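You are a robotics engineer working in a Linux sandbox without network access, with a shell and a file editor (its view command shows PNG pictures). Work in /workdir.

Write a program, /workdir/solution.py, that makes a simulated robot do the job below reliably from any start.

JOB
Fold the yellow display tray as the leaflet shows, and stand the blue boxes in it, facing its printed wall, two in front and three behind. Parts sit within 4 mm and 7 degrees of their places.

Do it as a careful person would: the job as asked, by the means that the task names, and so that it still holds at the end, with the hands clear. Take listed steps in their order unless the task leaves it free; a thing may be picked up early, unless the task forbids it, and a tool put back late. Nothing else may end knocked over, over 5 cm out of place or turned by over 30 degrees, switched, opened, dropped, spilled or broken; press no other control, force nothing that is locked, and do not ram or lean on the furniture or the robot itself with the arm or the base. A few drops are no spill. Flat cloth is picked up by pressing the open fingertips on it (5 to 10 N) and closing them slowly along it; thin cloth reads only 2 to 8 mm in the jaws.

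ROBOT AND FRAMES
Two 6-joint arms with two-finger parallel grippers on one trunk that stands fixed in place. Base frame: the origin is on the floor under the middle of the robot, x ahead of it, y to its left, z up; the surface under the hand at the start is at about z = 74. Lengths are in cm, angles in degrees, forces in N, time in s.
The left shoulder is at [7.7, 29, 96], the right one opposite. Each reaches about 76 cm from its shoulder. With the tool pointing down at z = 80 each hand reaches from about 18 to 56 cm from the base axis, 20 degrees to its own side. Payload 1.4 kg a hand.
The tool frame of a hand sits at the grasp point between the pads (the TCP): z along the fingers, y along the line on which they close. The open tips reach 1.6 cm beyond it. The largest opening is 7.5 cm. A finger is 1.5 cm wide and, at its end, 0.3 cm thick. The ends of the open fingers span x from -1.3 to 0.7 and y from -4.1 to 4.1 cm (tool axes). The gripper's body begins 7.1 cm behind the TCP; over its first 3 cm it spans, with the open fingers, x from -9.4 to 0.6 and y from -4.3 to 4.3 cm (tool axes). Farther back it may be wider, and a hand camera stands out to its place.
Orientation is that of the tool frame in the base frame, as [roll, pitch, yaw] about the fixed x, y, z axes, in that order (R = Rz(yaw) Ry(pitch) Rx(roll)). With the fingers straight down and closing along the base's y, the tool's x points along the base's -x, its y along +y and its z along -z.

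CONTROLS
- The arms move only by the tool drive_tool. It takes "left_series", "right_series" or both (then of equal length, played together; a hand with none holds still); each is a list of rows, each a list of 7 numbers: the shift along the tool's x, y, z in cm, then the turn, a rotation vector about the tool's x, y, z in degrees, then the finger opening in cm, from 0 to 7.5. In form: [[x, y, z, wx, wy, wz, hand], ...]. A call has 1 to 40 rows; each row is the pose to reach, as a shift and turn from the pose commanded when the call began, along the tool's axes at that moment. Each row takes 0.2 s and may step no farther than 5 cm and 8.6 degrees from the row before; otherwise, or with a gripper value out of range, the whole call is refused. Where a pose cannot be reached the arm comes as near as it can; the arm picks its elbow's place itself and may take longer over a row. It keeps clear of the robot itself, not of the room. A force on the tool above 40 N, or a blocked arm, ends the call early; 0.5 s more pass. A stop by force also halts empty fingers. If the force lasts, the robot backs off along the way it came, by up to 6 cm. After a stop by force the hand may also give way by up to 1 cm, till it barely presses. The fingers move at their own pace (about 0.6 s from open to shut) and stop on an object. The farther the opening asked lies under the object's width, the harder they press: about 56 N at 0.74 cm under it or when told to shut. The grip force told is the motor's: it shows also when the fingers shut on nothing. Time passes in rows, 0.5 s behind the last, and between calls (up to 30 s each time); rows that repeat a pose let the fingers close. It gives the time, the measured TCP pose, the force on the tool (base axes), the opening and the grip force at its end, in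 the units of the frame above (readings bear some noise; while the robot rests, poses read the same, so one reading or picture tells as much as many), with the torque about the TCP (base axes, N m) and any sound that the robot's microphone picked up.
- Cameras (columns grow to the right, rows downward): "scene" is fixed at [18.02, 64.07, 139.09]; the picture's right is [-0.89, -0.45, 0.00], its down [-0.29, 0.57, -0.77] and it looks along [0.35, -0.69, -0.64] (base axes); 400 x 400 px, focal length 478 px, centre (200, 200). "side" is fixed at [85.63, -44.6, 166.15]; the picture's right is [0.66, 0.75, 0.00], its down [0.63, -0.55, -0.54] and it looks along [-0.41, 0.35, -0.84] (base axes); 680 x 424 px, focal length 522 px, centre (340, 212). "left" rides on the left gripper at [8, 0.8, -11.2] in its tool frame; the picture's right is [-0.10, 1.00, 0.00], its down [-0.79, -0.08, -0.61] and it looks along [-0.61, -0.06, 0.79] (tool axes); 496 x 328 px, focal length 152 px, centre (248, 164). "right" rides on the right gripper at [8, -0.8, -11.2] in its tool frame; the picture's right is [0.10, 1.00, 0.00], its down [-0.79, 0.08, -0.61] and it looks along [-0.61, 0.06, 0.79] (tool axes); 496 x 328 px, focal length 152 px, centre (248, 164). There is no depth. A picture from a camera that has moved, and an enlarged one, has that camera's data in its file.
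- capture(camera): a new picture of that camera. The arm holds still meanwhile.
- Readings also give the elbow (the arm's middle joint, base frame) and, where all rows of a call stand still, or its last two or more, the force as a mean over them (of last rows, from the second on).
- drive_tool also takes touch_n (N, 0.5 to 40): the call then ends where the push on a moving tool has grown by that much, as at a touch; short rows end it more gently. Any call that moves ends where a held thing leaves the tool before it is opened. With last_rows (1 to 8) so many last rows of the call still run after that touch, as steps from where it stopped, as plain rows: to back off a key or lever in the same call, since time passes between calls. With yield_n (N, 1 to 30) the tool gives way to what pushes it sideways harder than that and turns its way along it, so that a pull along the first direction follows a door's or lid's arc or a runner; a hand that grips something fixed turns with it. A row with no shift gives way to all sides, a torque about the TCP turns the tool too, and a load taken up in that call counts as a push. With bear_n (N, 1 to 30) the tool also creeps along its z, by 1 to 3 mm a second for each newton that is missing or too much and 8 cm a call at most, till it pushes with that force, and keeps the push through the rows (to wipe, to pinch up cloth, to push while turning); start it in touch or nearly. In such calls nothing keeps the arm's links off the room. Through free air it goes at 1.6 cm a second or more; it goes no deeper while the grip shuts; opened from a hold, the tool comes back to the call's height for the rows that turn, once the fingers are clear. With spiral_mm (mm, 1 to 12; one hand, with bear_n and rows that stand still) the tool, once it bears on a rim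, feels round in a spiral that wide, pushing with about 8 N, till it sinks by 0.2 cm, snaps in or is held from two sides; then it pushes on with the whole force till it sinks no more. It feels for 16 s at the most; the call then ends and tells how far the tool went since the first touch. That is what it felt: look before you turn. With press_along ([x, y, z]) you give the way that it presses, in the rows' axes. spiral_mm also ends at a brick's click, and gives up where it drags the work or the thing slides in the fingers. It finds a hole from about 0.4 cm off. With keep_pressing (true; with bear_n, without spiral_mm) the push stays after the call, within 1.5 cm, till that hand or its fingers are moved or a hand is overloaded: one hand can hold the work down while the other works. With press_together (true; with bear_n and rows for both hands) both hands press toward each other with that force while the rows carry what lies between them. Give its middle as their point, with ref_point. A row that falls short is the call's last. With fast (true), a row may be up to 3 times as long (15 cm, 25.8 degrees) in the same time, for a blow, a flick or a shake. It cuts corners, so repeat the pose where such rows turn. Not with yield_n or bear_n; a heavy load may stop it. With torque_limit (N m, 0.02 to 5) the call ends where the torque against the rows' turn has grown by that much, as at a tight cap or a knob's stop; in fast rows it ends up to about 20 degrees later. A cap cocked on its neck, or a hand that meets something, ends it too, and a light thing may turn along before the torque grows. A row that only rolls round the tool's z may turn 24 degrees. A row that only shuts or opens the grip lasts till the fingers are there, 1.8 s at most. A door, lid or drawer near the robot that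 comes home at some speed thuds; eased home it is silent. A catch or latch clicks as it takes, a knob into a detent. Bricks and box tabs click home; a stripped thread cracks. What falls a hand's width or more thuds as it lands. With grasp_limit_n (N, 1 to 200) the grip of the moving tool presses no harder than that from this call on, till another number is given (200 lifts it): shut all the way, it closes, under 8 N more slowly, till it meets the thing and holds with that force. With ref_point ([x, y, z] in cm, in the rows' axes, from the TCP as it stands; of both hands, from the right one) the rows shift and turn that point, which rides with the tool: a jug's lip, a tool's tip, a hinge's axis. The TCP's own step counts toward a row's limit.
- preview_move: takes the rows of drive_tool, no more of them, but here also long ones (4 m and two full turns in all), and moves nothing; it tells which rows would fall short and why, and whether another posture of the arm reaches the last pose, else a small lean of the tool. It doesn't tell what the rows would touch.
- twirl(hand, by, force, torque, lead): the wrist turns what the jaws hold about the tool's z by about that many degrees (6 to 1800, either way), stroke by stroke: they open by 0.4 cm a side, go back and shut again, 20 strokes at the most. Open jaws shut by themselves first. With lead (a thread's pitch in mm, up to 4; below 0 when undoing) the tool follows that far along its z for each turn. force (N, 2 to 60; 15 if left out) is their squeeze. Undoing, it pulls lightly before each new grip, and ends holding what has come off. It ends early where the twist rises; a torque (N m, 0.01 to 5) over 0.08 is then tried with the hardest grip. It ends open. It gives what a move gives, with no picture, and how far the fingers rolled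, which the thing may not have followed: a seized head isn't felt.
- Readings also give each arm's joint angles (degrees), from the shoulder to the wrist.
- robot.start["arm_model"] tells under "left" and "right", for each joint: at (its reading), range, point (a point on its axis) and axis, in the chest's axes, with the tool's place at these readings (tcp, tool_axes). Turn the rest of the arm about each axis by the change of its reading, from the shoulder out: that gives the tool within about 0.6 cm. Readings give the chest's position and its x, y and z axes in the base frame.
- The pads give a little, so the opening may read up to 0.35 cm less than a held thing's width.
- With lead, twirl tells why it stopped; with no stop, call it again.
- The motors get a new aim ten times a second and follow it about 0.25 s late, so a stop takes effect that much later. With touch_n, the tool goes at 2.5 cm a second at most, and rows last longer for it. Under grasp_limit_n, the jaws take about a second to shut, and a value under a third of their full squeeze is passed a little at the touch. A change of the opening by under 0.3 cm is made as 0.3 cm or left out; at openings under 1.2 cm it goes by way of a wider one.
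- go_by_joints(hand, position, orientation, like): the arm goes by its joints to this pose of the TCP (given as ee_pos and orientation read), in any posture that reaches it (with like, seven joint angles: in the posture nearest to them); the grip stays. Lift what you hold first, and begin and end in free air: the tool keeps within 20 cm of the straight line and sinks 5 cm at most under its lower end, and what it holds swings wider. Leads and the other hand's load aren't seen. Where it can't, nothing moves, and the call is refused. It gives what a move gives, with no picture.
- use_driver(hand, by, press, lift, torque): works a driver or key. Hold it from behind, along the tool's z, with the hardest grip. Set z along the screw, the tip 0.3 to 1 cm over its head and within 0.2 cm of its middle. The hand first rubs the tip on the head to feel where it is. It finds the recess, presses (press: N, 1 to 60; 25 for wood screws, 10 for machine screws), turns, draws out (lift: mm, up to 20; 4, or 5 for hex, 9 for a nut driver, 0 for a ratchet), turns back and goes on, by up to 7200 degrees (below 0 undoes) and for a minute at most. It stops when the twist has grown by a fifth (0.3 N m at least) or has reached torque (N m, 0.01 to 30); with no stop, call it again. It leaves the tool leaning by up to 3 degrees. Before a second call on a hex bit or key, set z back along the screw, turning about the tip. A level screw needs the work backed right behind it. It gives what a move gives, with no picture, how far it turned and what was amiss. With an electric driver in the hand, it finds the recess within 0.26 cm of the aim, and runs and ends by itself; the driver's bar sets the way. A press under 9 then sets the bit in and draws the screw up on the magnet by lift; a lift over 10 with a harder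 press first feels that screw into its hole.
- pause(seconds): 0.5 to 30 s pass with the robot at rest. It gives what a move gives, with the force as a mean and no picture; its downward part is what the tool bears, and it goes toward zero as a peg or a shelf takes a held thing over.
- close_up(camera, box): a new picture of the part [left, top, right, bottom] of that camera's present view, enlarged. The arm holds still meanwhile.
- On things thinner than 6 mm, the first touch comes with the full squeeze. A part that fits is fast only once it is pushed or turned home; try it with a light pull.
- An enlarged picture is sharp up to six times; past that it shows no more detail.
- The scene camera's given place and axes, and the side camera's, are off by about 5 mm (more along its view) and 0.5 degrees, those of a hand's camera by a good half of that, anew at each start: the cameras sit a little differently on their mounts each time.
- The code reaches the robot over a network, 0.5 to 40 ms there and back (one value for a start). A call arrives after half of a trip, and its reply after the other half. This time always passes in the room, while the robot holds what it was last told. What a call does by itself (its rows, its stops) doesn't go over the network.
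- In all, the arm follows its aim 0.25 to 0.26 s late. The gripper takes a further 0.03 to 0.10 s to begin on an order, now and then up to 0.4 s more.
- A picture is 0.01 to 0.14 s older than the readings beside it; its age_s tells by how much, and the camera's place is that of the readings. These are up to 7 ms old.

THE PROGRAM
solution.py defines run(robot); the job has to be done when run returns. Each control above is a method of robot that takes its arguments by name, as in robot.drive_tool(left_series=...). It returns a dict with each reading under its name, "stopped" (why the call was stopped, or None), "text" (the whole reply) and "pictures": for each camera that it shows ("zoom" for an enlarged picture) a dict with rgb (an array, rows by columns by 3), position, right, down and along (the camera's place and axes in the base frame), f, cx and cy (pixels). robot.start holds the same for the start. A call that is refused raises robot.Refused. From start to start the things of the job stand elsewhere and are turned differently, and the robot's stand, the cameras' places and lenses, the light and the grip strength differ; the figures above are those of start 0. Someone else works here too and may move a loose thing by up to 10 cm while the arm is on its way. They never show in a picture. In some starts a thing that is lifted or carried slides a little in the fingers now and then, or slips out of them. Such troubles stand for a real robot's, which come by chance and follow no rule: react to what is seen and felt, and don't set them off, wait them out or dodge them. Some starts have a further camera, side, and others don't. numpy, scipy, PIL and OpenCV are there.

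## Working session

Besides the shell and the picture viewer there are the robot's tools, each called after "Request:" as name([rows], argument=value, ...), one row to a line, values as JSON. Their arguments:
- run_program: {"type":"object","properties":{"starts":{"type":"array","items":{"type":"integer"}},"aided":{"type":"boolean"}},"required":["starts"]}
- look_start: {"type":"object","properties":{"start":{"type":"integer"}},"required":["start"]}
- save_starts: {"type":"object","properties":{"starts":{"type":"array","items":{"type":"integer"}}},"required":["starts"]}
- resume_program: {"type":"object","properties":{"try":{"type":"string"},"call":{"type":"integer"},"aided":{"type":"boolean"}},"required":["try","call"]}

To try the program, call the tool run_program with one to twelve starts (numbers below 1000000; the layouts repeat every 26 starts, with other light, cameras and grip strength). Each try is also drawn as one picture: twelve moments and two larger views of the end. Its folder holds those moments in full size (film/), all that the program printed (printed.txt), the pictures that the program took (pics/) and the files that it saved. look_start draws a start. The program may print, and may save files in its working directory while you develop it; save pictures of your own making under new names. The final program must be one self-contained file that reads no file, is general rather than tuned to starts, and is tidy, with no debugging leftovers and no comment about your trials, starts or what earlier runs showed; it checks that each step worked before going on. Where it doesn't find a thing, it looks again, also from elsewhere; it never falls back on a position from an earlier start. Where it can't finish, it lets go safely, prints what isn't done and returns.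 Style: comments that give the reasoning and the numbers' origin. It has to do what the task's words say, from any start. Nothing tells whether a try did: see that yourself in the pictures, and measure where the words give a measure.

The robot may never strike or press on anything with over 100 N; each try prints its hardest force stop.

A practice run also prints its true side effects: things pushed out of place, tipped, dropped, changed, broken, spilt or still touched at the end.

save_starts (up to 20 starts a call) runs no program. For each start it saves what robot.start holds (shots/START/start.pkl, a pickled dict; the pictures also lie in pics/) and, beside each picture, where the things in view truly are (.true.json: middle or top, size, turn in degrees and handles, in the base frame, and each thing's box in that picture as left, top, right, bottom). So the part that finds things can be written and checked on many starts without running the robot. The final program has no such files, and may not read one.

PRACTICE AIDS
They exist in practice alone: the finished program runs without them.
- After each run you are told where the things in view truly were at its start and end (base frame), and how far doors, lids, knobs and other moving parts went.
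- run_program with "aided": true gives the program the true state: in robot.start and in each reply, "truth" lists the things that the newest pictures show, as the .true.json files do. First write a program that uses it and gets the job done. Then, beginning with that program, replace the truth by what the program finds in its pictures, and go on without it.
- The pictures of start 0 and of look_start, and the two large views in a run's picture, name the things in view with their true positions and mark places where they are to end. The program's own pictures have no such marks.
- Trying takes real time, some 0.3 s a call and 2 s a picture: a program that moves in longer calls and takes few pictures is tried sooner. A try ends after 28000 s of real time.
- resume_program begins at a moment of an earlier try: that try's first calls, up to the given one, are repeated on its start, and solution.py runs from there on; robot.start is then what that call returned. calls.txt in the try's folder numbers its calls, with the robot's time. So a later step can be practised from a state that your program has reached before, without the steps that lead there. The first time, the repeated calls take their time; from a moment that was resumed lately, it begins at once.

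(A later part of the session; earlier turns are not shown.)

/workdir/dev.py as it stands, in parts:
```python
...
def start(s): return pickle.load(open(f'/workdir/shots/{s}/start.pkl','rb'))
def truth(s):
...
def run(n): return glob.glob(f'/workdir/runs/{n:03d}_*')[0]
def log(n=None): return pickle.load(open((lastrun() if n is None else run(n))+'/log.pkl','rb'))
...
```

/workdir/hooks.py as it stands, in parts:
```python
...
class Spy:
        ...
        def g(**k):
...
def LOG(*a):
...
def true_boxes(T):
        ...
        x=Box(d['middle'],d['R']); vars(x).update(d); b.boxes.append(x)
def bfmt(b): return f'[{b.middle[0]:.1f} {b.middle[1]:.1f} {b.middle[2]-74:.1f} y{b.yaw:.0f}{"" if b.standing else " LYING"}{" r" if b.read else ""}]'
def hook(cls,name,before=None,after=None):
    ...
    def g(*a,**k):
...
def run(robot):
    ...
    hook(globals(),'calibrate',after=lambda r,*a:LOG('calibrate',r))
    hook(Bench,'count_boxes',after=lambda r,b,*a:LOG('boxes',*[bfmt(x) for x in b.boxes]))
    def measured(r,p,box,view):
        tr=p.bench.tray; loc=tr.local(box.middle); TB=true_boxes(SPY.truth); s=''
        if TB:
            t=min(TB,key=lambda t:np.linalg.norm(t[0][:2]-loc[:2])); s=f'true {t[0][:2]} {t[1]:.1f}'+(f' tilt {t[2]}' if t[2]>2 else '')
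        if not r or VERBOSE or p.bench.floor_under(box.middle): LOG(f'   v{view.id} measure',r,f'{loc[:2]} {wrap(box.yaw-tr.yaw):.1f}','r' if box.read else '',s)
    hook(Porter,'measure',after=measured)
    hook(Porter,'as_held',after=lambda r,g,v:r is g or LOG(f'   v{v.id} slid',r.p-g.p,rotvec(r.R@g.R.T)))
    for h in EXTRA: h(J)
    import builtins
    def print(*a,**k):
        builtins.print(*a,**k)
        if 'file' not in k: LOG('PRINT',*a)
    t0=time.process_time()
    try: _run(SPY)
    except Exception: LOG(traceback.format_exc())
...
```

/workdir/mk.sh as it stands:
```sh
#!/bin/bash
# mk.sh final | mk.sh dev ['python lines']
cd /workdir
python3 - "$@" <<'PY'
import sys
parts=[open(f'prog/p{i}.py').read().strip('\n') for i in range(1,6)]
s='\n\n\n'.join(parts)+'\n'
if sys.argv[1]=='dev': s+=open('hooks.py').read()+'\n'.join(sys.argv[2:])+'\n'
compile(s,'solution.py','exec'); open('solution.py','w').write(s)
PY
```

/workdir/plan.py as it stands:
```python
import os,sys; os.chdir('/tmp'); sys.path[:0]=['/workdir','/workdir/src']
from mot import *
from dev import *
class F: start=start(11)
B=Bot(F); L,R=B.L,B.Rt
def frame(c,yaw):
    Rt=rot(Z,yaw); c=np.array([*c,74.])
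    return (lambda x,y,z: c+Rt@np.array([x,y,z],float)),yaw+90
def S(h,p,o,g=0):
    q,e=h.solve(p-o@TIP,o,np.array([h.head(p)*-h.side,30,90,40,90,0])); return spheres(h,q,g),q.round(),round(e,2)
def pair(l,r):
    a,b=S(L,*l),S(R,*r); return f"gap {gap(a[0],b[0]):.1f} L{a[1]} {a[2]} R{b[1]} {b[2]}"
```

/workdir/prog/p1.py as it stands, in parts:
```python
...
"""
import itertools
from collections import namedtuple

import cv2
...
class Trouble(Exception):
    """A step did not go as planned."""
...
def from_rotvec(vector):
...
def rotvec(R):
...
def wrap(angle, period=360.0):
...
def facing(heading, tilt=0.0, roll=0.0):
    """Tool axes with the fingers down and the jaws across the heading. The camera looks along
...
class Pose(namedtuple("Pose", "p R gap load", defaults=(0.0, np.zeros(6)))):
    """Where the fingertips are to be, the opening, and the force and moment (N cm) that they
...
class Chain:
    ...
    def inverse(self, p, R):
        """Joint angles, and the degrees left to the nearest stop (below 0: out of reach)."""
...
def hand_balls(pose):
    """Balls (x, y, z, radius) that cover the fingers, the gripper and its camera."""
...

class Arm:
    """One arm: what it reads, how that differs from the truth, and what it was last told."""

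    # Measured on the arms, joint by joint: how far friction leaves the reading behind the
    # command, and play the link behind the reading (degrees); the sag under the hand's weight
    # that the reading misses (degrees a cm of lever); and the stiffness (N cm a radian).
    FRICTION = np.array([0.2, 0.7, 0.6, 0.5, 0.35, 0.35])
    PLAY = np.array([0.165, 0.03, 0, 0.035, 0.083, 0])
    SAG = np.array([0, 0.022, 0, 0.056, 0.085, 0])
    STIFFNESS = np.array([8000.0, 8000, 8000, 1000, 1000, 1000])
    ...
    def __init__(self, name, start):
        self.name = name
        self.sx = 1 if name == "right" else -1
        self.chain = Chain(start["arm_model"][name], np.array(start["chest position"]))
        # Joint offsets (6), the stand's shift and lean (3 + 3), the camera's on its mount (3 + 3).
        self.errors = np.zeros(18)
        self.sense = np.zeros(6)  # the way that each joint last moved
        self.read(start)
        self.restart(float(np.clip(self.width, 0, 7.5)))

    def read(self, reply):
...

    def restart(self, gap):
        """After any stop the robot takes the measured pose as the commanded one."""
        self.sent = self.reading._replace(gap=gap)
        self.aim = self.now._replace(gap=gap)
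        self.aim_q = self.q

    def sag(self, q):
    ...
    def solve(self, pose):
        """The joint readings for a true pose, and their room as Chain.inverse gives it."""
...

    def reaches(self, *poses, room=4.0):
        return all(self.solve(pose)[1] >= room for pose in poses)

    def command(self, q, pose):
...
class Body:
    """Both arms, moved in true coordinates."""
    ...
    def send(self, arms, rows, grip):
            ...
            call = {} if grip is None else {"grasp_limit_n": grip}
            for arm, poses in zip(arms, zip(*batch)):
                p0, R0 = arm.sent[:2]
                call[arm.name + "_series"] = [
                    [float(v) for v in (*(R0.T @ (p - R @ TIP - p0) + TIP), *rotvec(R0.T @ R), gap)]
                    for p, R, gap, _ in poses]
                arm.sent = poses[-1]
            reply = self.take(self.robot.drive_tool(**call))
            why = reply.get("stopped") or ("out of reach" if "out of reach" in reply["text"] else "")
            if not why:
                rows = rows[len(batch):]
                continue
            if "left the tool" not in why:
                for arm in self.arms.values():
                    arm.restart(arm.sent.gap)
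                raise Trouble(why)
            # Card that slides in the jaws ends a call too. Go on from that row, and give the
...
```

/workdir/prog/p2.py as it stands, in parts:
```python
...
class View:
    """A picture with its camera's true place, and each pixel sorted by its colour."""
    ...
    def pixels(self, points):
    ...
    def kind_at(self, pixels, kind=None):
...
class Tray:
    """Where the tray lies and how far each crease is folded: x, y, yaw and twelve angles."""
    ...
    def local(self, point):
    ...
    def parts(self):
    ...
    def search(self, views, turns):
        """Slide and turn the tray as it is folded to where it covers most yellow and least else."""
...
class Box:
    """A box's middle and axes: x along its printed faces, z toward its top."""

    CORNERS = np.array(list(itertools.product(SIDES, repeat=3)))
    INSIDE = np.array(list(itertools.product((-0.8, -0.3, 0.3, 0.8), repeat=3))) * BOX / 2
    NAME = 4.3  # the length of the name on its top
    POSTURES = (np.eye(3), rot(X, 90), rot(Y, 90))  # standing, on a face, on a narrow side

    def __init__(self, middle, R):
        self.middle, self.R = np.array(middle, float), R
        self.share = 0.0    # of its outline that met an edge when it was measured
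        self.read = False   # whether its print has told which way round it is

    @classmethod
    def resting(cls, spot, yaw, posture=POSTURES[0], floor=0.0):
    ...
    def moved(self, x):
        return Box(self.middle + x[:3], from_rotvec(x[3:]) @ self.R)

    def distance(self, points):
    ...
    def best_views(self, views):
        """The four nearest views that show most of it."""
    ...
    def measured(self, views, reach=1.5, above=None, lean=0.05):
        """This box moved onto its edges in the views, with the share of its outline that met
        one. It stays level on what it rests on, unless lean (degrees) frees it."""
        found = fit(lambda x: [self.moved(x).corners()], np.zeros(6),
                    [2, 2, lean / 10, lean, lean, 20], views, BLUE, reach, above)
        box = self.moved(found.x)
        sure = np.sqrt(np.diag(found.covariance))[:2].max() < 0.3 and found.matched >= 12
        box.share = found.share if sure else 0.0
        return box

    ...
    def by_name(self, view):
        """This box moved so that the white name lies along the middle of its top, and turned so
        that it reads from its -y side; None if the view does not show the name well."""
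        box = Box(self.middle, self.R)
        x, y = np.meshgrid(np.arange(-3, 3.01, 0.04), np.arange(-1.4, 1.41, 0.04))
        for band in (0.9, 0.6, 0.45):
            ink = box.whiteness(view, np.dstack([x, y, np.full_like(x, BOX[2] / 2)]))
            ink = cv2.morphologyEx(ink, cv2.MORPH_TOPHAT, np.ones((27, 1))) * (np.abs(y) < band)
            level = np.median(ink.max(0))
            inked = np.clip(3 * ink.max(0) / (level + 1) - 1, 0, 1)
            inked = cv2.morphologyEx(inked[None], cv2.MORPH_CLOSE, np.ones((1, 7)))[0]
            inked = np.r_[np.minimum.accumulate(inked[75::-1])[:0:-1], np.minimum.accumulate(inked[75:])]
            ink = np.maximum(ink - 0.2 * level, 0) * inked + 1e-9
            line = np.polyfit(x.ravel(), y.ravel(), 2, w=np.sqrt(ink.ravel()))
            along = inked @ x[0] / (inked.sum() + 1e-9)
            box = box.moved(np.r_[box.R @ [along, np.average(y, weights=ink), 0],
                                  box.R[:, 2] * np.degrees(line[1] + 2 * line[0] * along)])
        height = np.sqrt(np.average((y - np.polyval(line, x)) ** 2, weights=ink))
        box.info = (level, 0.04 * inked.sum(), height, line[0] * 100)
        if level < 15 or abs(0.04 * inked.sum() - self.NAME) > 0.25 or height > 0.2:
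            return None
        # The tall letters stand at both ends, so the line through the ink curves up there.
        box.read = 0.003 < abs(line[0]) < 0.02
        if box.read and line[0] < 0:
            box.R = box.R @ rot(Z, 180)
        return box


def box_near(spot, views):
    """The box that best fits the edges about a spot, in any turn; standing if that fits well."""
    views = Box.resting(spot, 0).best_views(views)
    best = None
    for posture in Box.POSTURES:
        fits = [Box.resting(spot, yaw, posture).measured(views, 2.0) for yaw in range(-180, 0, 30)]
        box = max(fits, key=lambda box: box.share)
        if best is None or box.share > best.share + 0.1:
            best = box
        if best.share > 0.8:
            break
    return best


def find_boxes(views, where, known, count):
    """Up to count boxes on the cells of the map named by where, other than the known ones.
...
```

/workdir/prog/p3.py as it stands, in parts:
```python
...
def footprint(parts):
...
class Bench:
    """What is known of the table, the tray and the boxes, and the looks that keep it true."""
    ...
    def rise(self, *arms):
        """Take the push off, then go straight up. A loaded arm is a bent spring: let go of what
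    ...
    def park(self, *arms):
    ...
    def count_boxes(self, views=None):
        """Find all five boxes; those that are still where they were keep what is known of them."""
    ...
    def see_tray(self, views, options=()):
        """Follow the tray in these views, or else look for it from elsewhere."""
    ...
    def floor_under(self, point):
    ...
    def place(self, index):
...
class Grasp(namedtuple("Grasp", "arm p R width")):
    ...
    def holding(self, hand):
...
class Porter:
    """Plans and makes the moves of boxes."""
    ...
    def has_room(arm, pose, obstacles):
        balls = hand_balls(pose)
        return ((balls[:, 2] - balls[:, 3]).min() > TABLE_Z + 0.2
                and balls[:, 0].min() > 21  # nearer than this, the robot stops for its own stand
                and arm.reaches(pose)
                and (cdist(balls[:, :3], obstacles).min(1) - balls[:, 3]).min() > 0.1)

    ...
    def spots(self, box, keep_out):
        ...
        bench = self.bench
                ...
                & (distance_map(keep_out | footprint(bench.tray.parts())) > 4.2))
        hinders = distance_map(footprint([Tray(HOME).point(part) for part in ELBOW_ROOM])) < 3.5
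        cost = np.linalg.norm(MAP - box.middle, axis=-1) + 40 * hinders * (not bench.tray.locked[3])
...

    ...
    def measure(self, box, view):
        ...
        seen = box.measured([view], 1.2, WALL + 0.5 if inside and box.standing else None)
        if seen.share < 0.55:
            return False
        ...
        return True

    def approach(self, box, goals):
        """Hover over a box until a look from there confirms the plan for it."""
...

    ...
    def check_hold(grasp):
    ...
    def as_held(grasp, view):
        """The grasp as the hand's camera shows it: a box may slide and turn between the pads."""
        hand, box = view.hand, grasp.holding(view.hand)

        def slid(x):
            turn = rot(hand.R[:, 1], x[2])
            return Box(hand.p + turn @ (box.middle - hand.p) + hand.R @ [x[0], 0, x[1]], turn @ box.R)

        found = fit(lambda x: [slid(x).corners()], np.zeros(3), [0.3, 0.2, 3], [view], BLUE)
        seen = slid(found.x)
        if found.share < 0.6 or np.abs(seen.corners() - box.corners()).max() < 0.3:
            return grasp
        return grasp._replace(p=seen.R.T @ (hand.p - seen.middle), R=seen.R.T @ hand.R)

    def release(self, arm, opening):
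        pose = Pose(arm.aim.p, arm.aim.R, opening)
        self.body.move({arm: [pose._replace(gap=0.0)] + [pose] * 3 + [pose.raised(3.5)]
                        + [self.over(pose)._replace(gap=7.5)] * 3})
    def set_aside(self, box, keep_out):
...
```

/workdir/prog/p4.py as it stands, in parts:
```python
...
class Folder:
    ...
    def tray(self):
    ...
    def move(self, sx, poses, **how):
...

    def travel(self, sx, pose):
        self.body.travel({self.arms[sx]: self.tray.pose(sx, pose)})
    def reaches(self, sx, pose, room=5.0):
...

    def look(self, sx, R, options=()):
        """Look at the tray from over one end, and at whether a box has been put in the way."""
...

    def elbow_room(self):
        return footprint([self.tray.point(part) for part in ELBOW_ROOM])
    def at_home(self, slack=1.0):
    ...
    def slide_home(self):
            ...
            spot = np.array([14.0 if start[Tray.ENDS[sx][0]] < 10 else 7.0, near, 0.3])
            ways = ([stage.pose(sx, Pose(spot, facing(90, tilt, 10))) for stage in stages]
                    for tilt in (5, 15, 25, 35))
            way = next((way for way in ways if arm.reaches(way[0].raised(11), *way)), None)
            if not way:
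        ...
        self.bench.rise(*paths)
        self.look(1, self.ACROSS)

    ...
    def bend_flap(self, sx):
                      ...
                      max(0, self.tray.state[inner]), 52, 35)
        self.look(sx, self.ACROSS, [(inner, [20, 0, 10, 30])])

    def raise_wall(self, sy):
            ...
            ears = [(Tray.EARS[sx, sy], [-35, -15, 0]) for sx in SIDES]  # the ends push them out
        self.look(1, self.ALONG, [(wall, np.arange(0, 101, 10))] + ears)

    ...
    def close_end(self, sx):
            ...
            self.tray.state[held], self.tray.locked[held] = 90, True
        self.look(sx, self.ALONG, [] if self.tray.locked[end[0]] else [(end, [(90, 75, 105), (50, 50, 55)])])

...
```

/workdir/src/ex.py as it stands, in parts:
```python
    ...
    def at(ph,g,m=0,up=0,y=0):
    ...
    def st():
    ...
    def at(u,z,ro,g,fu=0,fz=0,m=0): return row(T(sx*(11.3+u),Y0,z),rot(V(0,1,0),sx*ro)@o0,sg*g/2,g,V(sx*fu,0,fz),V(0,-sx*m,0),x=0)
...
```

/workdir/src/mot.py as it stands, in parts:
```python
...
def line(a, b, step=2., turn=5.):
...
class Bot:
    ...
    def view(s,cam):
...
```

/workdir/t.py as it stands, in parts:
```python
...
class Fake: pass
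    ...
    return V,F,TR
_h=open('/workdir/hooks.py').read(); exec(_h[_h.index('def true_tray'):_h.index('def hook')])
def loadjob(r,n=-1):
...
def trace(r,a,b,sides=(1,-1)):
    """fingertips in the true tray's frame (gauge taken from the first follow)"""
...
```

```bash
cd /workdir && cat > ed.py <<'EOF'
class F:
    def __init__(s,n): s.n=f'/workdir/prog/p{n}.py' if isinstance(n,int) else n; s.s=open(s.n).read()
    def r(s,a,b):
        assert s.s.count(a)==1,(s.s.count(a),a); s.s=s.s.replace(a,b); open(s.n,'w').write(s.s); return s
    def between(s,a,b,new):
        i=s.s.index(a); j=s.s.index(b,i+1) if b else len(s.s); s.s=s.s[:i]+new+s.s[j:]; open(s.n,'w').write(s.s); return s
EOF
python3 - <<'EOF'
from ed import F
f=F(2)
f.r("NAME = 4.3  # the length of the name on its top","NAME, NAME_Y = 4.0, -0.11  # the length of the name on its top, and where its ink is centred")
f.r("        self.read = False   # whether its print has told which way round it is\n","        self.read = 0.0     # how many clear looks at its name agree on which way round it is\n")
f.r("""        return Box(self.middle + x[:3], from_rotvec(x[3:]) @ self.R)
""","""        box = Box(self.middle + x[:3], from_rotvec(x[3:]) @ self.R)
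        box.read = self.read
        return box
""")
f.r("        box = Box(self.middle, self.R)\n        x, y","        box = self\n        x, y")
f.between("        box.info = ","def box_near",'''        if level < 15 or abs(0.04 * inked.sum() - self.NAME) > 0.25 or height > 0.2:
            return None
        # The tall letters stand at both ends, so the line through the ink curves up there.
        box.read += np.clip(line[0] / 0.009, -1, 1)
        if box.read < 0:
            box.read, box.R = -box.read, box.R @ rot(Z, 180)
        return box.moved(np.r_[-self.NAME_Y * box.R[:, 1], 0, 0, 0])


''')
f=F(1)
f.r('''    def reaches(self, *poses, room=4.0):
        return all(self.solve(pose)[1] >= room for pose in poses)
''','''    def reaches(self, *poses, room=4.0):
        return all(self.solve(pose)[1] >= room and off_stand(pose) > 2.0 for pose in poses)
''')
f.r('''class Arm:
''','''def off_stand(pose):
    """A hand's distance from the beam that the robot stands on; preview_move shows that to reach
    to x = 15.7 and z = 86."""
    balls = hand_balls(pose)
    return (np.linalg.norm(np.maximum(balls[:, ::2] - [15.7, 86], 0), axis=1) - balls[:, 3]).min()


class Arm:
''')
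f.r('''    def restart(self, gap):
        """After any stop the robot takes the measured pose as the commanded one."""
        self.sent = self.reading._replace(gap=gap)
        self.aim = self.now._replace(gap=gap)
        self.aim_q = self.q
''','''    def restart(self, sent):
        """Go on from where the arm is, after a call that ended at this commanded pose."""
        self.sent, self.aim, self.aim_q = sent, self.now._replace(gap=sent.gap), self.q
''')
f.r("self.restart(float(np.clip(self.width, 0, 7.5)))","self.restart(self.reading._replace(gap=float(np.clip(self.width, 0, 7.5))))")
f.between('''            why = reply.get("stopped") or''','''    def travel(''','''            why, short = reply.get("stopped"), re.search(r"out of reach.*?row (\\d+)", reply["text"])
            if not (why or short):
                rows = rows[len(batch):]
                continue
            if not why:
                for arm, pose in zip(arms, batch[int(short[1]) - 1]):
                    arm.restart(pose)
                raise Trouble("the robot fell short of a pose")
            # A stop makes both hands' measured poses their commanded ones.
            idle = [arm for arm in self.arms.values() if arm not in arms]
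            held = [arm.sent for arm in idle]
            arms = arms + idle
            for arm in arms:
                arm.sent = arm.reading._replace(gap=arm.sent.gap)
            if "left the tool" not in why:
                for arm in arms:
                    arm.restart(arm.sent)
                raise Trouble(why)
            # Card that slides in the jaws ends a call too. Go on from that row, and give the
            # other hand its push back.
            rows = [row + held for row in rows[int(re.search(r"row (\\d+)", why)[1]) - 1:]]

''')
f.r("import itertools\n","import itertools\nimport re\n")
f=F(3)
f.r("                and balls[:, 0].min() > 21  # nearer than this, the robot stops for its own stand\n","")
f.r("for part in ELBOW_ROOM])) < 3.5","for part in ELBOW_ROOM])) < 6")
f.between("        if seen.share < 0.55:","    def approach",'''        named = (seen if seen.share > 0.4 else box).by_name(view) if box.standing else None
        if not named and seen.share < 0.55:
            return False
        seen = named or seen
        box.middle, box.R, box.read = seen.middle, seen.R, seen.read
        return True

''')
f.between("        hand, box = view.hand, grasp.holding","    def release",'''        hand, box = view.hand, grasp.holding(view.hand)
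        named = box.by_name(view)
        if named:
            box.middle += hand.R @ ((named.middle - box.middle) @ hand.R * [1, 0, 1])

        def slid(x):
            turn = rot(hand.R[:, 1], x[2])
            return Box(hand.p + turn @ (box.middle - hand.p) + hand.R @ [x[0], 0, x[1]], turn @ box.R)

        found = fit(lambda x: [slid(x).corners()], np.zeros(3), [0.3, 0.2, 3], [view], BLUE)
        if found.share > 0.6 and np.abs(slid(found.x).corners() - box.corners()).max() > 0.7:
            box = slid(found.x)
        return grasp._replace(p=box.R.T @ (hand.p - box.middle), R=box.R.T @ hand.R)

''')
f=F(4)
f.between("    def look(self, sx, R","    def elbow_room",'''    def look(self, sx, options=()):
        """Look at the tray, and at whether a box has been put in the way. A panel's angle shows
        only from beyond its edge, so the camera goes out over both corners of one end."""
        arm, bench, views = self.arms[sx], self.bench, []
        if arm.aim.p[2] < TABLE_Z + 6.5:
            bench.rise(arm)
        corners = [Pose(np.array([19.0, -7.0, 13.0]), facing(130, 5, 15)),
                   Pose(np.array([16.0, 11.0, 13.0]), facing(165, 0, 25))]
        frame = self.tray if self.at_home(2) else Tray(HOME)
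        for pose in sorted((frame.pose(sx, corner) for corner in corners),
                           key=lambda pose: -np.trace(pose.R.T @ arm.aim.R)):
            self.body.travel({arm: pose})
            views.append(self.body.look(arm))
        bench.see_tray(views, options)
        if find_boxes(views, self.elbow_room(), bench.boxes, 1):
            bench.count_boxes()

''')
f.s=f.s.replace("self.look(1, self.ACROSS)","self.look(1)").replace("self.look(sx, self.ACROSS, ","self.look(sx, ").replace("self.look(1, self.ALONG, ","self.look(1, ").replace("self.look(sx, self.ALONG, ","self.look(sx, ")
f.r('''            ways = ([stage.pose(sx, Pose(spot, facing(90, tilt, 10))) for stage in stages]
                    for tilt in (5, 15, 25, 35))''','''            ways = ([stage.pose(sx, Pose(spot, facing(90, tilt, 10)))
                     for stage, tilt in zip(stages, np.linspace(first, 5, 9))]
                    for first in (5, 15, 25, 35, 45))''')
f=F('hooks.py')
f.r("hook(Porter,'as_held',after=lambda r,g,v:r is g or LOG(f'   v{v.id} slid',r.p-g.p,rotvec(r.R@g.R.T)))",
"""def held(r,g,v):
        tr=J[0].bench.tray; b=r.holding(v.hand); loc=tr.local(b.middle); TB=true_boxes(SPY.truth); s=''; e=0
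        if TB:
            t=min(TB,key=lambda t:np.linalg.norm(t[0]-loc)); s=f'err {loc-t[0]} true tilt {t[2]}'; e=t[2]
        if VERBOSE or e>2 or np.abs(r.p-g.p).max()>.3 or np.abs(r.R-g.R).max()>.01: LOG(f'   v{v.id} held',g.arm.name,f'w{g.width} t{np.degrees(np.arccos(-g.R[2,2])):.0f}',r.p-g.p,rotvec(r.R@g.R.T),s)
    hook(Porter,'as_held',after=held)""")
f.r("""{" r" if b.read else ""}""","""{f" r{b.read:.1f}" if b.read else ""}""")
f.r("'r' if box.read else ''","f'r{box.read:.1f}'")
EOF
python3 -c "
from t import *
J=loadjob('064_start1')
for d in ([0,0,0],[-2.4,4,6],[-2.4,-4,-6],[2.4,4,-6],[2.4,-4,6]):
  for sx,a in J.bench.arms.items():
    print(d,sx,[(round(a.solve(Tray(HOME+d).pose(sx,c))[1]),round(off_stand(Tray(HOME+d).pose(sx,c)))) for c in [Pose(np.array([19.0, -7.0, 13.0]), facing(130, 5, 15)),Pose(np.array([16.0, 11.0, 13.0]), facing(165, 0, 25))]])
for c in [Pose(np.array([19.0, -7.0, 13.0]), facing(130, 5, 15)),Pose(np.array([16.0, 11.0, 13.0]), facing(165, 0, 25))]: print(c.p+c.R@([8,0,-11.2]-TIP))
"; ./mk.sh dev 'VERBOSE=True'
```

```text
[0, 0, 0] 1 [(33, 12), (-24, 30)]
[0, 0, 0] -1 [(31, 15), (-25, 32)]
[-2.4, 4, 6] 1 [(33, 12), (-23, 29)]
[-2.4, 4, 6] -1 [(34, 10), (-25, 28)]
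[-2.4, -4, -6] 1 [(34, 8), (-8, 26)]
[-2.4, -4, -6] -1 [(30, 14), (-24, 32)]
[2.4, 4, -6] 1 [(37, 13), (-21, 31)]
[2.4, 4, -6] -1 [(24, 19), (-25, 36)]
[2.4, -4, 6] 1 [(27, 16), (-24, 34)]
[2.4, -4, 6] -1 [(34, 15), (-22, 33)]
[ 27.17 -11.88  24.65]
[25.03 14.18 24.6 ]
```

Request:
run_program(starts=[0,1], aided=true)

```text
start 0: the program ran to its end; ended at 343 s after 190 calls; force stops 0; side effects: none; picture: runs/066_start0/film.png
truly, at the start (base frame, cm): yellow display tray middle [50.9, -3.4, 74.1], turned -59.0 degrees; cistern block box middle [43.1, 26.6, 78.1], turned -28.0 degrees; cistern block box middle [53.5, 29.0, 78.1], turned -102.0 degrees; cistern block box middle [38.4, -32.9, 78.1], turned -128.0 degrees; cistern block box middle [46.3, -30.3, 78.1], turned -74.0 degrees; cistern block box middle [68.0, -26.2, 78.1], turned 79.0 degrees; yellow display tray left inner wall middle [40.6, 13.6, 74.1], turned to 0.0 degrees (shut 90.0, open 0.0); yellow display tray left front ear middle [35.6, 3.7, 74.1], turned to 0.0 degrees (shut 90.0, open 0.0); yellow display tray left wall top middle [42.1, 11.1, 74.1], turned to 0.0 degrees (shut 90.0, open 0.0); yellow display tray left outer wall middle [43.7, 8.6, 74.1], turned to 0.0 degrees (shut 90.0, open 0.0); yellow display tray left back ear middle [51.7, 13.5, 74.1], turned to 0.0 degrees (shut 90.0, open 0.0); yellow display tray front wall middle [42.8, -8.4, 74.1], turned to 0.0 degrees (shut 90.0, open 0.0); yellow display tray back wall middle [59.1, 1.6, 74.1], turned to 0.0 degrees (shut 90.0, open 0.0); yellow display tray right front ear middle [50.2, -20.3, 74.1], turned to 0.0 degrees (shut 90.0, open 0.0); yellow display tray right outer wall middle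 [58.2, -15.4, 74.1], turned to 0.0 degrees (shut 90.0, open 0.0)
truly, at the end (base frame, cm): yellow display tray middle [38.4, -0.5, 74.2], turned -90.0 degrees; cistern block box middle [61.9, 27.7, 78.1], turned -3.0 degrees; cistern block box middle [53.5, 29.0, 78.1], turned -102.0 degrees; cistern block box middle [38.5, -43.9, 78.1], turned 155.0 degrees; cistern block box middle [53.7, -33.5, 78.1], turned 175.0 degrees; cistern block box middle [68.0, -26.2, 78.1], turned 79.0 degrees; yellow display tray right inner wall middle [38.5, -19.9, 75.8], turned to 37.0 degrees (shut 90.0, open 0.0); yellow display tray left back ear middle [47.7, 13.6, 74.2], turned to 0.0 degrees (shut 90.0, open 0.0); yellow display tray right front ear middle [29.1, -14.7, 74.2], turned to 0.1 degrees (shut 90.0, open 0.0); yellow display tray right wall top middle [38.5, -17.5, 74.2], turned to 0.6 degrees (shut 90.0, open 0.0); yellow display tray right outer wall middle [38.5, -14.5, 74.1], turned to 0.0 degrees (shut 90.0, open 0.0); yellow display tray left wall top middle [38.3, 16.4, 74.2], turned to 0.1 degrees (shut 90.0, open 0.0); yellow display tray left outer wall middle [38.3, 13.5, 74.2], turned to -0.0 degrees (shut 90.0, open 0.0); yellow display tray left inner wall middle [38.3, 19.4, 74.2], turned to -0.0 degrees (shut 90.0, open 0.0); yellow display tray back wall middle [48.0, -0.5, 74.2], turned to 0.0 degrees (shut 90.0, open 0.0); yellow display tray right back ear middle [47.9, -14.5, 74.2], turned to 0.1 degrees (shut 90.0, open 0.0)
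truly, parts that move: yellow display tray left inner wall turns from 90 (shut) to 0 (open) degrees: 0 at the start, 0 to 0 on the way, -0 at the end; yellow display tray left front ear turns from 90 (shut) to 0 (open) degrees: 0 at the start, 0 to 0 on the way, 0 at the end; yellow display tray left wall top turns from 90 (shut) to 0 (open) degrees: 0 at the start, 0 to 0.1 on the way, 0.1 at the end; yellow display tray left outer wall turns from 90 (shut) to 0 (open) degrees: 0 at the start, 0 to 0 on the way, -0 at the end; yellow display tray left back ear turns from 90 (shut) to 0 (open) degrees: 0 at the start, 0 to 0 on the way, 0 at the end; yellow display tray front wall turns from 90 (shut) to 0 (open) degrees: 0 at the start, 0 to 0 on the way, 0 at the end; yellow display tray back wall turns from 90 (shut) to 0 (open) degrees: 0 at the start, 0 to 0 on the way, 0 at the end; yellow display tray right front ear turns from 90 (shut) to 0 (open) degrees: 0 at the start, 0 to 0.1 on the way, 0.1 at the end
creasing an end flap: a pose is out of reach; looking again
creasing an end flap: a pose is out of reach; looking again
creasing an end flap: a pose is out of reach; looking again
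creasing an end flap: a pose is out of reach; looking again
creasing an end flap: a pose is out of reach; looking again

start 1: the program ran to its end; ended at 366 s after 206 calls; force stops 0; side effects: none; picture: runs/066_start1/film.png
truly, at the start (base frame, cm): yellow display tray middle [47.0, 3.7, 74.1], turned -101.0 degrees; cistern block box middle [37.1, 22.8, 78.1], turned 41.0 degrees; cistern block box middle [50.3, 31.1, 78.1], turned -17.0 degrees; cistern block box middle [39.3, -25.6, 78.1], turned -124.0 degrees; cistern block box middle [47.9, -28.9, 78.1], turned -101.0 degrees; cistern block box middle [60.4, -25.0, 78.1], turned 83.0 degrees; yellow display tray left front ear middle [40.6, 19.4, 74.1], turned to 0.0 degrees (shut 90.0, open 0.0); yellow display tray right front ear middle [35.0, -8.2, 74.1], turned to 0.0 degrees (shut 90.0, open 0.0); yellow display tray right inner wall middle [43.0, -15.8, 74.1], turned to 0.0 degrees (shut 90.0, open 0.0); yellow display tray right wall top middle [43.6, -12.9, 74.1], turned to 0.0 degrees (shut 90.0, open 0.0); yellow display tray front wall middle [37.6, 5.6, 74.1], turned to 0.0 degrees (shut 90.0, open 0.0); yellow display tray right outer wall middle [44.2, -10.0, 74.1], turned to 0.0 degrees (shut 90.0, open 0.0); yellow display tray left outer wall middle [49.8, 17.5, 74.1], turned to 0.0 degrees (shut 90.0, open 0.0); yellow display tray left wall top middle [50.4, 20.4, 74.1], turned to 0.0 degrees (shut 90.0, open 0.0); yellow display tray left inner wall middle [51.0, 23.3, 74.1], turned to 0.0 degrees (shut 90.0, open 0.0); yellow display tray right back ear middle [53.5, -11.9, 74.1], turned to 0.0 degrees (shut 90.0, open 0.0)
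truly, at the end (base frame, cm): yellow display tray middle [38.0, 0.0, 74.2], turned -95.0 degrees; cistern block box middle [29.2, 29.8, 78.1], turned -1.0 degrees; cistern block box middle [58.1, -10.4, 78.1], turned -159.0 degrees; cistern block box middle [24.9, -31.9, 78.1], turned 173.0 degrees; cistern block box middle [53.9, -32.7, 78.1], turned 176.0 degrees; cistern block box middle [60.4, -25.0, 78.1], turned 83.0 degrees; yellow display tray right inner wall middle [36.5, -19.3, 75.8], turned to 36.4 degrees (shut 90.0, open 0.0); yellow display tray left back ear middle [48.6, 13.2, 74.2], turned to 0.0 degrees (shut 90.0, open 0.0); yellow display tray right front ear middle [27.5, -13.3, 74.2], turned to 0.0 degrees (shut 90.0, open 0.0); yellow display tray right wall top middle [36.7, -17.0, 74.2], turned to 2.8 degrees (shut 90.0, open 0.0); yellow display tray right outer wall middle [36.9, -14.0, 74.2], turned to -0.0 degrees (shut 90.0, open 0.0); yellow display tray left wall top middle [39.4, 16.9, 74.2], turned to 0.1 degrees (shut 90.0, open 0.0); yellow display tray left outer wall middle [39.2, 13.9, 74.2], turned to -0.0 degrees (shut 90.0, open 0.0); yellow display tray left inner wall middle [39.6, 19.8, 74.2], turned to -0.0 degrees (shut 90.0, open 0.0); yellow display tray right back ear middle [46.3, -14.8, 74.2], turned to 0.1 degrees (shut 90.0, open 0.0); yellow display tray back wall middle [47.6, -0.8, 74.2], turned to 0.0 degrees (shut 90.0, open 0.0)
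truly, parts that move: yellow display tray left front ear turns from 90 (shut) to 0 (open) degrees: 0 at the start, 0 to 0 on the way, 0 at the end; yellow display tray right front ear turns from 90 (shut) to 0 (open) degrees: 0 at the start, 0 to 0 on the way, 0 at the end; yellow display tray right inner wall turns from 90 (shut) to 0 (open) degrees: 0 at the start, 0 to 76.2 on the way, 36.4 at the end; yellow display tray right wall top turns from 90 (shut) to 0 (open) degrees: 0 at the start, 0 to 5 on the way, 2.8 at the end; yellow display tray front wall turns from 90 (shut) to 0 (open) degrees: 0 at the start, 0 to 0 on the way, 0 at the end; yellow display tray right outer wall turns from 90 (shut) to 0 (open) degrees: 0 at the start, -0.4 to 0 on the way, -0 at the end; yellow display tray left outer wall turns from 90 (shut) to 0 (open) degrees: 0 at the start, 0 to 0 on the way, -0 at the end; yellow display tray left wall top turns from 90 (shut) to 0 (open) degrees: 0 at the start, 0 to 0.1 on the way, 0.1 at the end
creasing an end flap: a pose is out of reach; looking again
creasing an end flap: a pose is out of reach; looking again
creasing an end flap: a pose is out of reach; looking again
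creasing an end flap: a pose is out of reach; looking again
creasing an end flap: a pose is out of reach; looking again
```

```bash
cd /workdir && python3 -c "
from t import *
J=loadjob('064_start1'); a=J.bench.arms[1]; print(a.chain.limits)
for c in [Pose(np.array([16.0, 11.0, 13.0]), facing(165, 0, 25)),Pose(np.array([16.0, 15.0, 11.5]), facing(165, 5, -5)),Pose(np.array([16.0, 16.0, 11.5]), facing(165, 5, -12)),Pose(np.array([17.0, 16.0, 11.5]), facing(175, 5, -15)),Pose(np.array([17.0, 14.0, 11.5]), facing(180, 5, -8))]:
  print(c.p+c.R@([8,0,-11.2]-TIP),a.solve(Tray(HOME).pose(1,c))[0],[round(a.solve(Tray(HOME+d).pose(sx,c))[1]) for d in ([0,0,0],[-2.4,4,6],[-2.4,-4,-6],[2.4,4,-6],[2.4,-4,6],[2.4,4,6],[2.4,-4,-6]) for sx,a in J.bench.arms.items()])
"; grep -v "see \|LET\|PRINT" runs/066_start0/out.txt | cut -c1-150 | head -24
```

```text
[[-148.  173.]
 [ -88.  118.]
 [   2.  175.]
 [ -88.   88.]
 [   2.  178.]
 [-118.  118.]]
[25.03 14.18 24.6 ] [ 15.4   74.21  13.98 111.72  76.   -57.67] [-24, -25, -23, -25, -8, -24, -21, -25, -24, -22, -23, -25, -37, -24]
[24.41 11.66 23.52] [ 18.58  44.96  65.91  60.59  88.75 -51.79] [25, 17, 23, 30, 34, 11, 22, -1, 18, 6, 3, 20, 27, -1]
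[24.03 11.25 23.3 ] [ 19.81  41.12  73.55  51.23  93.22 -51.25] [35, 29, 33, 39, 42, 25, 30, 22, 30, 21, 22, 31, 36, -1]
[25.68 12.11 23.15] [ 18.84  35.7   83.4   43.71  92.16 -62.28] [42, 38, 41, 46, 48, 35, 39, 32, 38, 33, 32, 39, 43, 21]
[25.99 12.32 23.45] [ 18.36  36.72  80.3   52.19  88.09 -67.05] [34, 29, 32, 37, 40, 25, 31, 22, 28, 24, 23, 30, 35, 4]
  38    51 calibrate True
  38    51 boxes [67.2 -25.8 4.1 y-102] [45.5 -30.1 4.1 y-72] [52.2 29.1 4.1 y-101] [41.8 26.7 4.1 y151] [37.7 -32.8 4.1 y-128]
  38    51 slide_home
  38    51 carry [45.5 -30.1 4.1 y-72]
  41    60    v18 measure True [ 20.62 -18.09] -15.4 r0.5 true [ 20.69 -17.8 ] -15.0
  48    73    v19 held right w5.4 t0 [ 0.   -0.13 -0.  ] [-0.  0.  0.] err [-0.09 -0.28 -0.23] true tilt 0
  53    79    v20 measure True [ 27.13 -13.17] -126.7 r1.4 true [ 27.24 -13.1 ] -126.0
  77   131 boxes [67.2 -25.8 4.1 y-102] [53.0 -33.3 4.1 y175 r1.4] [52.2 29.1 4.1 y-101] [41.8 26.7 4.1 y151] [37.7 -32.8 4.1 y-128]
  77   131 carry [41.8 26.7 4.1 y151]
  79   136    v28 measure True [-28.83   4.79] 62.1 r1.0 true [-28.6   4.7] 62.0
  81   140    v29 measure True [-28.77   4.74] 61.9 r2.0 true [-28.6   4.7] 62.0
  88   152    v30 held left w3.6 t30 [-0. -0. -0.] [-0.  0.  0.] err [ 0.29 -0.17 -0.23] true tilt 0
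  93   160    v31 measure True [-29.73  23.54] 86.7 r2.8 true [-29.7  23.5] 87.0
  93   160 carry [37.7 -32.8 4.1 y-128]
  96   167    v32 measure True [30.94  0.  ] -38.0 r0.5 true [30.9 -0. ] -38.0
 103   178    v33 held right w3.6 t0 [ 0.12 -0.    0.  ] [-0. -0.  0.] err [ 0.1  -0.08 -0.27] true tilt 1
 108   184    v34 measure True [41.9   0.07] -115.2 r1.5 true [41.9  0.1] -115.0
 108   184 bend_flap 1
 133   231        true (38.4 -1.3 -90.0) W 0 0 E 0 - 0 0 R - -0 20 L 0 0 -0
 133   231 boxes [67.2 -25.8 4.1 y-102] [53.0 -33.3 4.1 y175 r1.4] [52.2 29.1 4.1 y-101] [60.7 27.9 4.1 y-3 r2.8] [37.9 -43.9 4.1 y155 r1.5]
 133   231 bend_flap 1
 158   280        true (38.4 -0.5 -90.0) W 0 0 E 0 - 0 0 R - -0 37 L -0 0 -0
 158   280 boxes [67.2 -25.8 4.1 y-102] [53.0 -33.3 4.1 y175 r1.4] [52.2 29.1 4.1 y-101] [60.7 27.9 4.1 y-3 r2.8] [37.9 -43.9 4.1 y155 r1.5]
 158   280 bend_flap 1
```

```bash
cd /workdir && python3 - <<'EOF'
from ed import F
F(4).r("Pose(np.array([16.0, 11.0, 13.0]), facing(165, 0, 25))","Pose(np.array([17.0, 16.0, 11.5]), facing(175, 5, -15))")
F(3).r('''        self.check_hold(grasp)
        body.move({arm: way[:1]}, step=1.5)''','''        self.check_hold(grasp)
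        grasp = grasp._replace(p=grasp.p + box.R[2] * (arm.now.p - pose.p)[2])
        body.move({arm: way[:1]}, step=1.5)''')
f=F(5)
f.r("abs(wrap(box.yaw - place.yaw, 180)) / 7, 0 if box.standing else np.inf)","abs(wrap(box.yaw - place.yaw, 360 if box.read > 0.7 else 180)) / 7,\n                   0 if box.standing else np.inf)")
f.r("""        if not porter.carry(loose[0], lambda: [bench.place(index)]):
            porter.set_aside(loose[0], footprint([]))""","""        box = loose[0]

        def goals():  # a box too far out to read its name is brought nearer first
            return [bench.place(index)] if box.read or box.looks != 1 else []

        if not porter.carry(box, goals):
            porter.set_aside(box, footprint([]))""")
F(2).r("        self.read = 0.0     #","        self.looks = 0      # how often a hand has looked at it from near by\n        self.read = 0.0     #")
f=F(3)
f.r("        inside = self.bench.floor_under(box.middle)\n","        box.looks += 1\n        inside = self.bench.floor_under(box.middle)\n")
f.r("""            if np.abs(box.corners() - before.corners()).max() < 1.0:
                return plan""","""            if np.abs(box.corners() - before.corners()).max() < 1.0 and next(iter(goals()), None):
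                return plan""")
f=F(2)
f.r("""            found.append(box)
    return found""","""            for view in box.best_views(views) if box.standing else ():
                named = box.by_name(view)
                if named:  # several views place it better than one, so take only which way it reads
                    box.read, box.R = named.read, box.R @ rot(Z, 180 * (named.R[:, 0] @ box.R[:, 0] < 0))
            found.append(box)
    return found""")
EOF
cat > mock.py <<'EOF'
"""kinematic dry run of the whole job: python3 mock.py 0 1 2 [-v]"""
import t,sys,time
from t import *
from dev import start
VERB='-v' in sys.argv
def dry(s,S=None):
    r=Fake(); r.start=start(s); r.Refused=KeyError; J=Job(r); b=J.bench; log=[]; worst={'stand':(99,),'room':(99,)}; cur=['']; rows_n=[0]
    def send(self,arms,rows,grip):
        rows_n[0]+=len(rows)+2.5
        for row in rows:
            for a,p in zip(arms,row):
                worst['stand']=min(worst['stand'],(round(off_stand(p),1),cur[0])); 
                if p.p[2]<83: worst['room']=min(worst['room'],(round(a.chain.inverse(p.p,p.R)[1],1),cur[0]))
        for a,p in zip(arms,rows[-1]): a.q=a.aim_q; a.sent=p; a.rounding=0.; a.width=max(p.gap,{12:6.2,15:.25}.get(grip,.25 if a.width==.25 else 0))
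    Body.send=send; Body.look=lambda s,a:None; Tray.follow=lambda *a:True; t.find_boxes=lambda *a:[]
    def measure(self,box,v):
        box.looks+=1
        if min(-a.aim.R[2,2] for a in b.arms.values())>cos(35): box.read=1
        return True
    Porter.measure=measure; Porter.as_held=staticmethod(lambda g,v:g); Porter.check_hold=staticmethod(lambda g:None); Bench.count_boxes=lambda *a:None
    def survey(self):
        V=[View(p,b.body) for n,p in r.start['pictures'].items()]
        T=truth(s); tr=[x for x in T if x['name']=='yellow display tray'][0]; self.tray=Tray([*tr['centre'][:2],tr['yaw']])
        self.boxes=[Box.resting(x['centre'],x['yaw']) for x in T if x['name'].startswith('cis')]
        for x in self.boxes: x.read=1.*(x.middle[0]<62)
        o=(sum(v.kind_at(v.pixels(MAP))==GREEN for v in V)>=1)|footprint(self.tray.parts())
        o=cv2.morphologyEx(o.astype(np.uint8),cv2.MORPH_OPEN,np.ones((3,3),np.uint8))
        self.open=cv2.morphologyEx(o,cv2.MORPH_CLOSE,np.ones((25,25),np.uint8))>0
        self.park(*self.arms.values())
        if S: S(J)
    Bench.survey=survey
    def wrap_(name,effect):
        f=ORIG.setdefault(name,getattr(Folder,name))
        def g(self,*a):
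            cur[0]=name+str(a); x=f(self,*a); effect(b.tray.state,*a); return x
        setattr(Folder,name,g)
    def sl(st): st[:3]=HOME+DRIFT; log.append('SLIDE')
    def fl(st,sx): st[Tray.ENDS[sx][2]]=25
    def wl(st,sy):
        i=Tray.WALLS[sy]; st[i]={0:12,12:30,30:70,70:89}[round(st[i])]
        if st[i]==89: st[[Tray.EARS[sx,sy] for sx in SIDES]]=-35
    def er(st,sx,sy): st[Tray.EARS[sx,sy]]=84
    def ce(st,sx):
        if st[Tray.ENDS[sx][0]]<80: st[Tray.ENDS[sx]]=90,75,105; b.body.heard+='click click'
        else: log.append('END')
    for n,e in dict(slide_home=sl,bend_flap=fl,raise_wall=wl,turn_ear=er,close_end=ce).items(): wrap_(n,e)
    rel=ORIG.setdefault('rel',Porter.release); car=ORIG.setdefault('car',Porter.carry)
    def carry(self,box,goals):
        cur[0]='carry'; a=box.middle.copy(); x=car(self,box,goals)
        if x:
            arm=min(b.arms.values(),key=lambda m:np.linalg.norm(m.aim.p-box.middle))
            log.append(f'{arm.name[0]}{np.degrees(np.arccos(min(1,-arm.aim.R[2,2]))):.0f}({a[0]:.0f},{a[1]:.0f})>'+('T' if b.floor_under(box.middle) else f'({box.middle[0]:.0f},{box.middle[1]:.0f})')+('' if box.standing else 'L'))
        return x
    Porter.carry=carry; t.print=lambda *a:log.append('!'+cur[0]+' '+str(a[0]).split(': ')[-1][:40])
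    t0=time.time()
    try: J.run()
    except Trouble as e: log.append('FAIL '+str(e))
    out=[x for i,x in enumerate(log) if x not in log[max(0,i-1):i]]
    print(s,f'{time.time()-t0:.0f}s {rows_n[0]*.2:.0f}s',*[f'{k} {v[0]} {v[1]}' for k,v in worst.items() if v[0]<1.5],'|',*out,flush=True)
ORIG={}; DRIFT=np.zeros(3)
if __name__=='__main__':
    for s in sys.argv[1:]:
        if s[0]!='-': dry(int(s))
EOF
export OMP_NUM_THREADS=1 OPENBLAS_NUM_THREADS=1; python3 mock.py 0 1 2 & python3 mock.py 3 4 5; wait
```

```text
3 3s 467s | r0(40,-24)>(53,-35) r0(32,-21)>(24,-32) SLIDE l0(45,35)>(56,28) !turn_ear(1, -1) a pose is out of reach; looking again FAIL folding an ear in and all after it: a pose is out of reach
0 4s 473s | r0(46,-30)>(53,-34) SLIDE l30(43,27)>(60,24) r0(38,-33)>(38,-44) !turn_ear(1, -1) a pose is out of reach; looking again FAIL folding an ear in and all after it: a pose is out of reach
4 4s 493s | l0(34,26)>(29,30) r0(33,-25)>(24,-32) SLIDE l0(50,34)>(20,32) r0(42,-32)>(52,-36) !turn_ear(1, -1) a pose is out of reach; looking again FAIL folding an ear in and all after it: a pose is out of reach
1 4s 487s | r0(39,-26)>(24,-32) l0(37,23)>(29,30) SLIDE l15(50,31)>(20,30) r0(48,-29)>(53,-34) !turn_ear(1, -1) a pose is out of reach; looking again FAIL folding an ear in and all after it: a pose is out of reach
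5 3s 445s | r0(41,-28)>(41,-44) SLIDE l0(49,30)>(56,28) !turn_ear(1, -1) a pose is out of reach; looking again FAIL folding an ear in and all after it: a pose is out of reach
2 3s 465s | r0(41,-24)>(53,-34) l0(36,28)>(29,30) SLIDE r15(50,-22)>(58,-23) !turn_ear(1, -1) a pose is out of reach; looking again FAIL folding an ear in and all after it: a pose is out of reach
```

```bash
cd /workdir && python3 -c "
from t import *
J=loadjob('064_start1')
for H in ([36.5,-1.5,-94],[36.5,0,-90],[38.5,-3.4,-98],[38,-1,-93]):
 for sx,a in J.bench.arms.items():
  a.errors*=0
  for sy in SIDES:
    cr=np.array([EAR_X,sy*WALL_Y,2.5]); at=lambda t: Tray(H).pose(sx,Pose(cr+5.2*rot(Z,-sy*t)@X,facing(90+sy*(90-t))))
    print(H,sx,sy,[(round(a.solve(at(t))[1]),round(off_stand(at(t)))) for t in (0,10,20,90,140,150,162)], a.solve(at(162))[0].round())
"
```

```text
[36.5, -1.5, -94] 1 1 [(45, 22), (46, 21), (46, 20), (46, 12), (38, 17), (28, 19), (16, 21)] [ 26.  40.  96.  43.  90. 102.]
[36.5, -1.5, -94] 1 -1 [(3, 7), (15, 9), (25, 10), (50, 9), (47, 10), (48, 10), (49, 11)] [ 46.  36. 104.  39.  90. -22.]
[36.5, -1.5, -94] -1 1 [(40, 23), (41, 23), (41, 23), (41, 14), (40, 18), (32, 19), (20, 22)] [30. 46. 85. 48. 90. 98.]
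[36.5, -1.5, -94] -1 -1 [(10, 10), (20, 11), (30, 12), (46, 10), (44, 11), (45, 12), (46, 11)] [ 48.  39.  98.  42.  90. -28.]
[36.5, 0, -90] 1 1 [(43, 23), (43, 22), (43, 21), (44, 13), (40, 17), (30, 19), (18, 22)] [ 28.  43.  90.  46.  90. 100.]
[36.5, 0, -90] 1 -1 [(6, 9), (18, 10), (28, 11), (48, 10), (46, 11), (46, 11), (47, 11)] [ 47.  37. 101.  41.  90. -25.]
[36.5, 0, -90] -1 1 [(43, 23), (43, 22), (43, 21), (44, 13), (40, 17), (30, 19), (18, 22)] [ 28.  43.  90.  46.  90. 100.]
[36.5, 0, -90] -1 -1 [(6, 9), (18, 10), (28, 11), (48, 10), (46, 11), (46, 11), (47, 11)] [ 47.  37. 101.  41.  90. -25.]
[38.5, -3.4, -98] 1 1 [(45, 23), (45, 22), (45, 20), (46, 13), (38, 19), (28, 21), (16, 23)] [ 22.  41.  95.  43.  90. 102.]
[38.5, -3.4, -98] 1 -1 [(3, 8), (14, 10), (25, 11), (50, 10), (47, 11), (47, 11), (48, 12)] [ 42.  36. 104.  40.  90. -22.]
[38.5, -3.4, -98] -1 1 [(33, 26), (34, 26), (34, 26), (34, 16), (33, 20), (33, 21), (23, 24)] [31. 54. 70. 55. 90. 95.]
[38.5, -3.4, -98] -1 -1 [(13, 14), (24, 15), (34, 15), (40, 13), (39, 14), (40, 15), (42, 14)] [ 47.  44.  89.  46.  90. -33.]
[38, -1, -93] 1 1 [(43, 24), (43, 23), (43, 22), (43, 14), (39, 19), (29, 21), (17, 23)] [ 26.  44.  89.  46.  90. 101.]
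[38, -1, -93] 1 -1 [(5, 9), (16, 11), (27, 12), (48, 10), (45, 11), (46, 12), (47, 12)] [ 44.  38. 100.  41.  90. -25.]
[38, -1, -93] -1 1 [(39, 25), (39, 24), (39, 24), (39, 15), (39, 19), (33, 21), (21, 23)] [28. 48. 81. 50. 90. 97.]
[38, -1, -93] -1 -1 [(10, 12), (21, 13), (31, 13), (44, 12), (43, 13), (44, 13), (45, 13)] [ 46.  40.  96.  43.  90. -29.]
```

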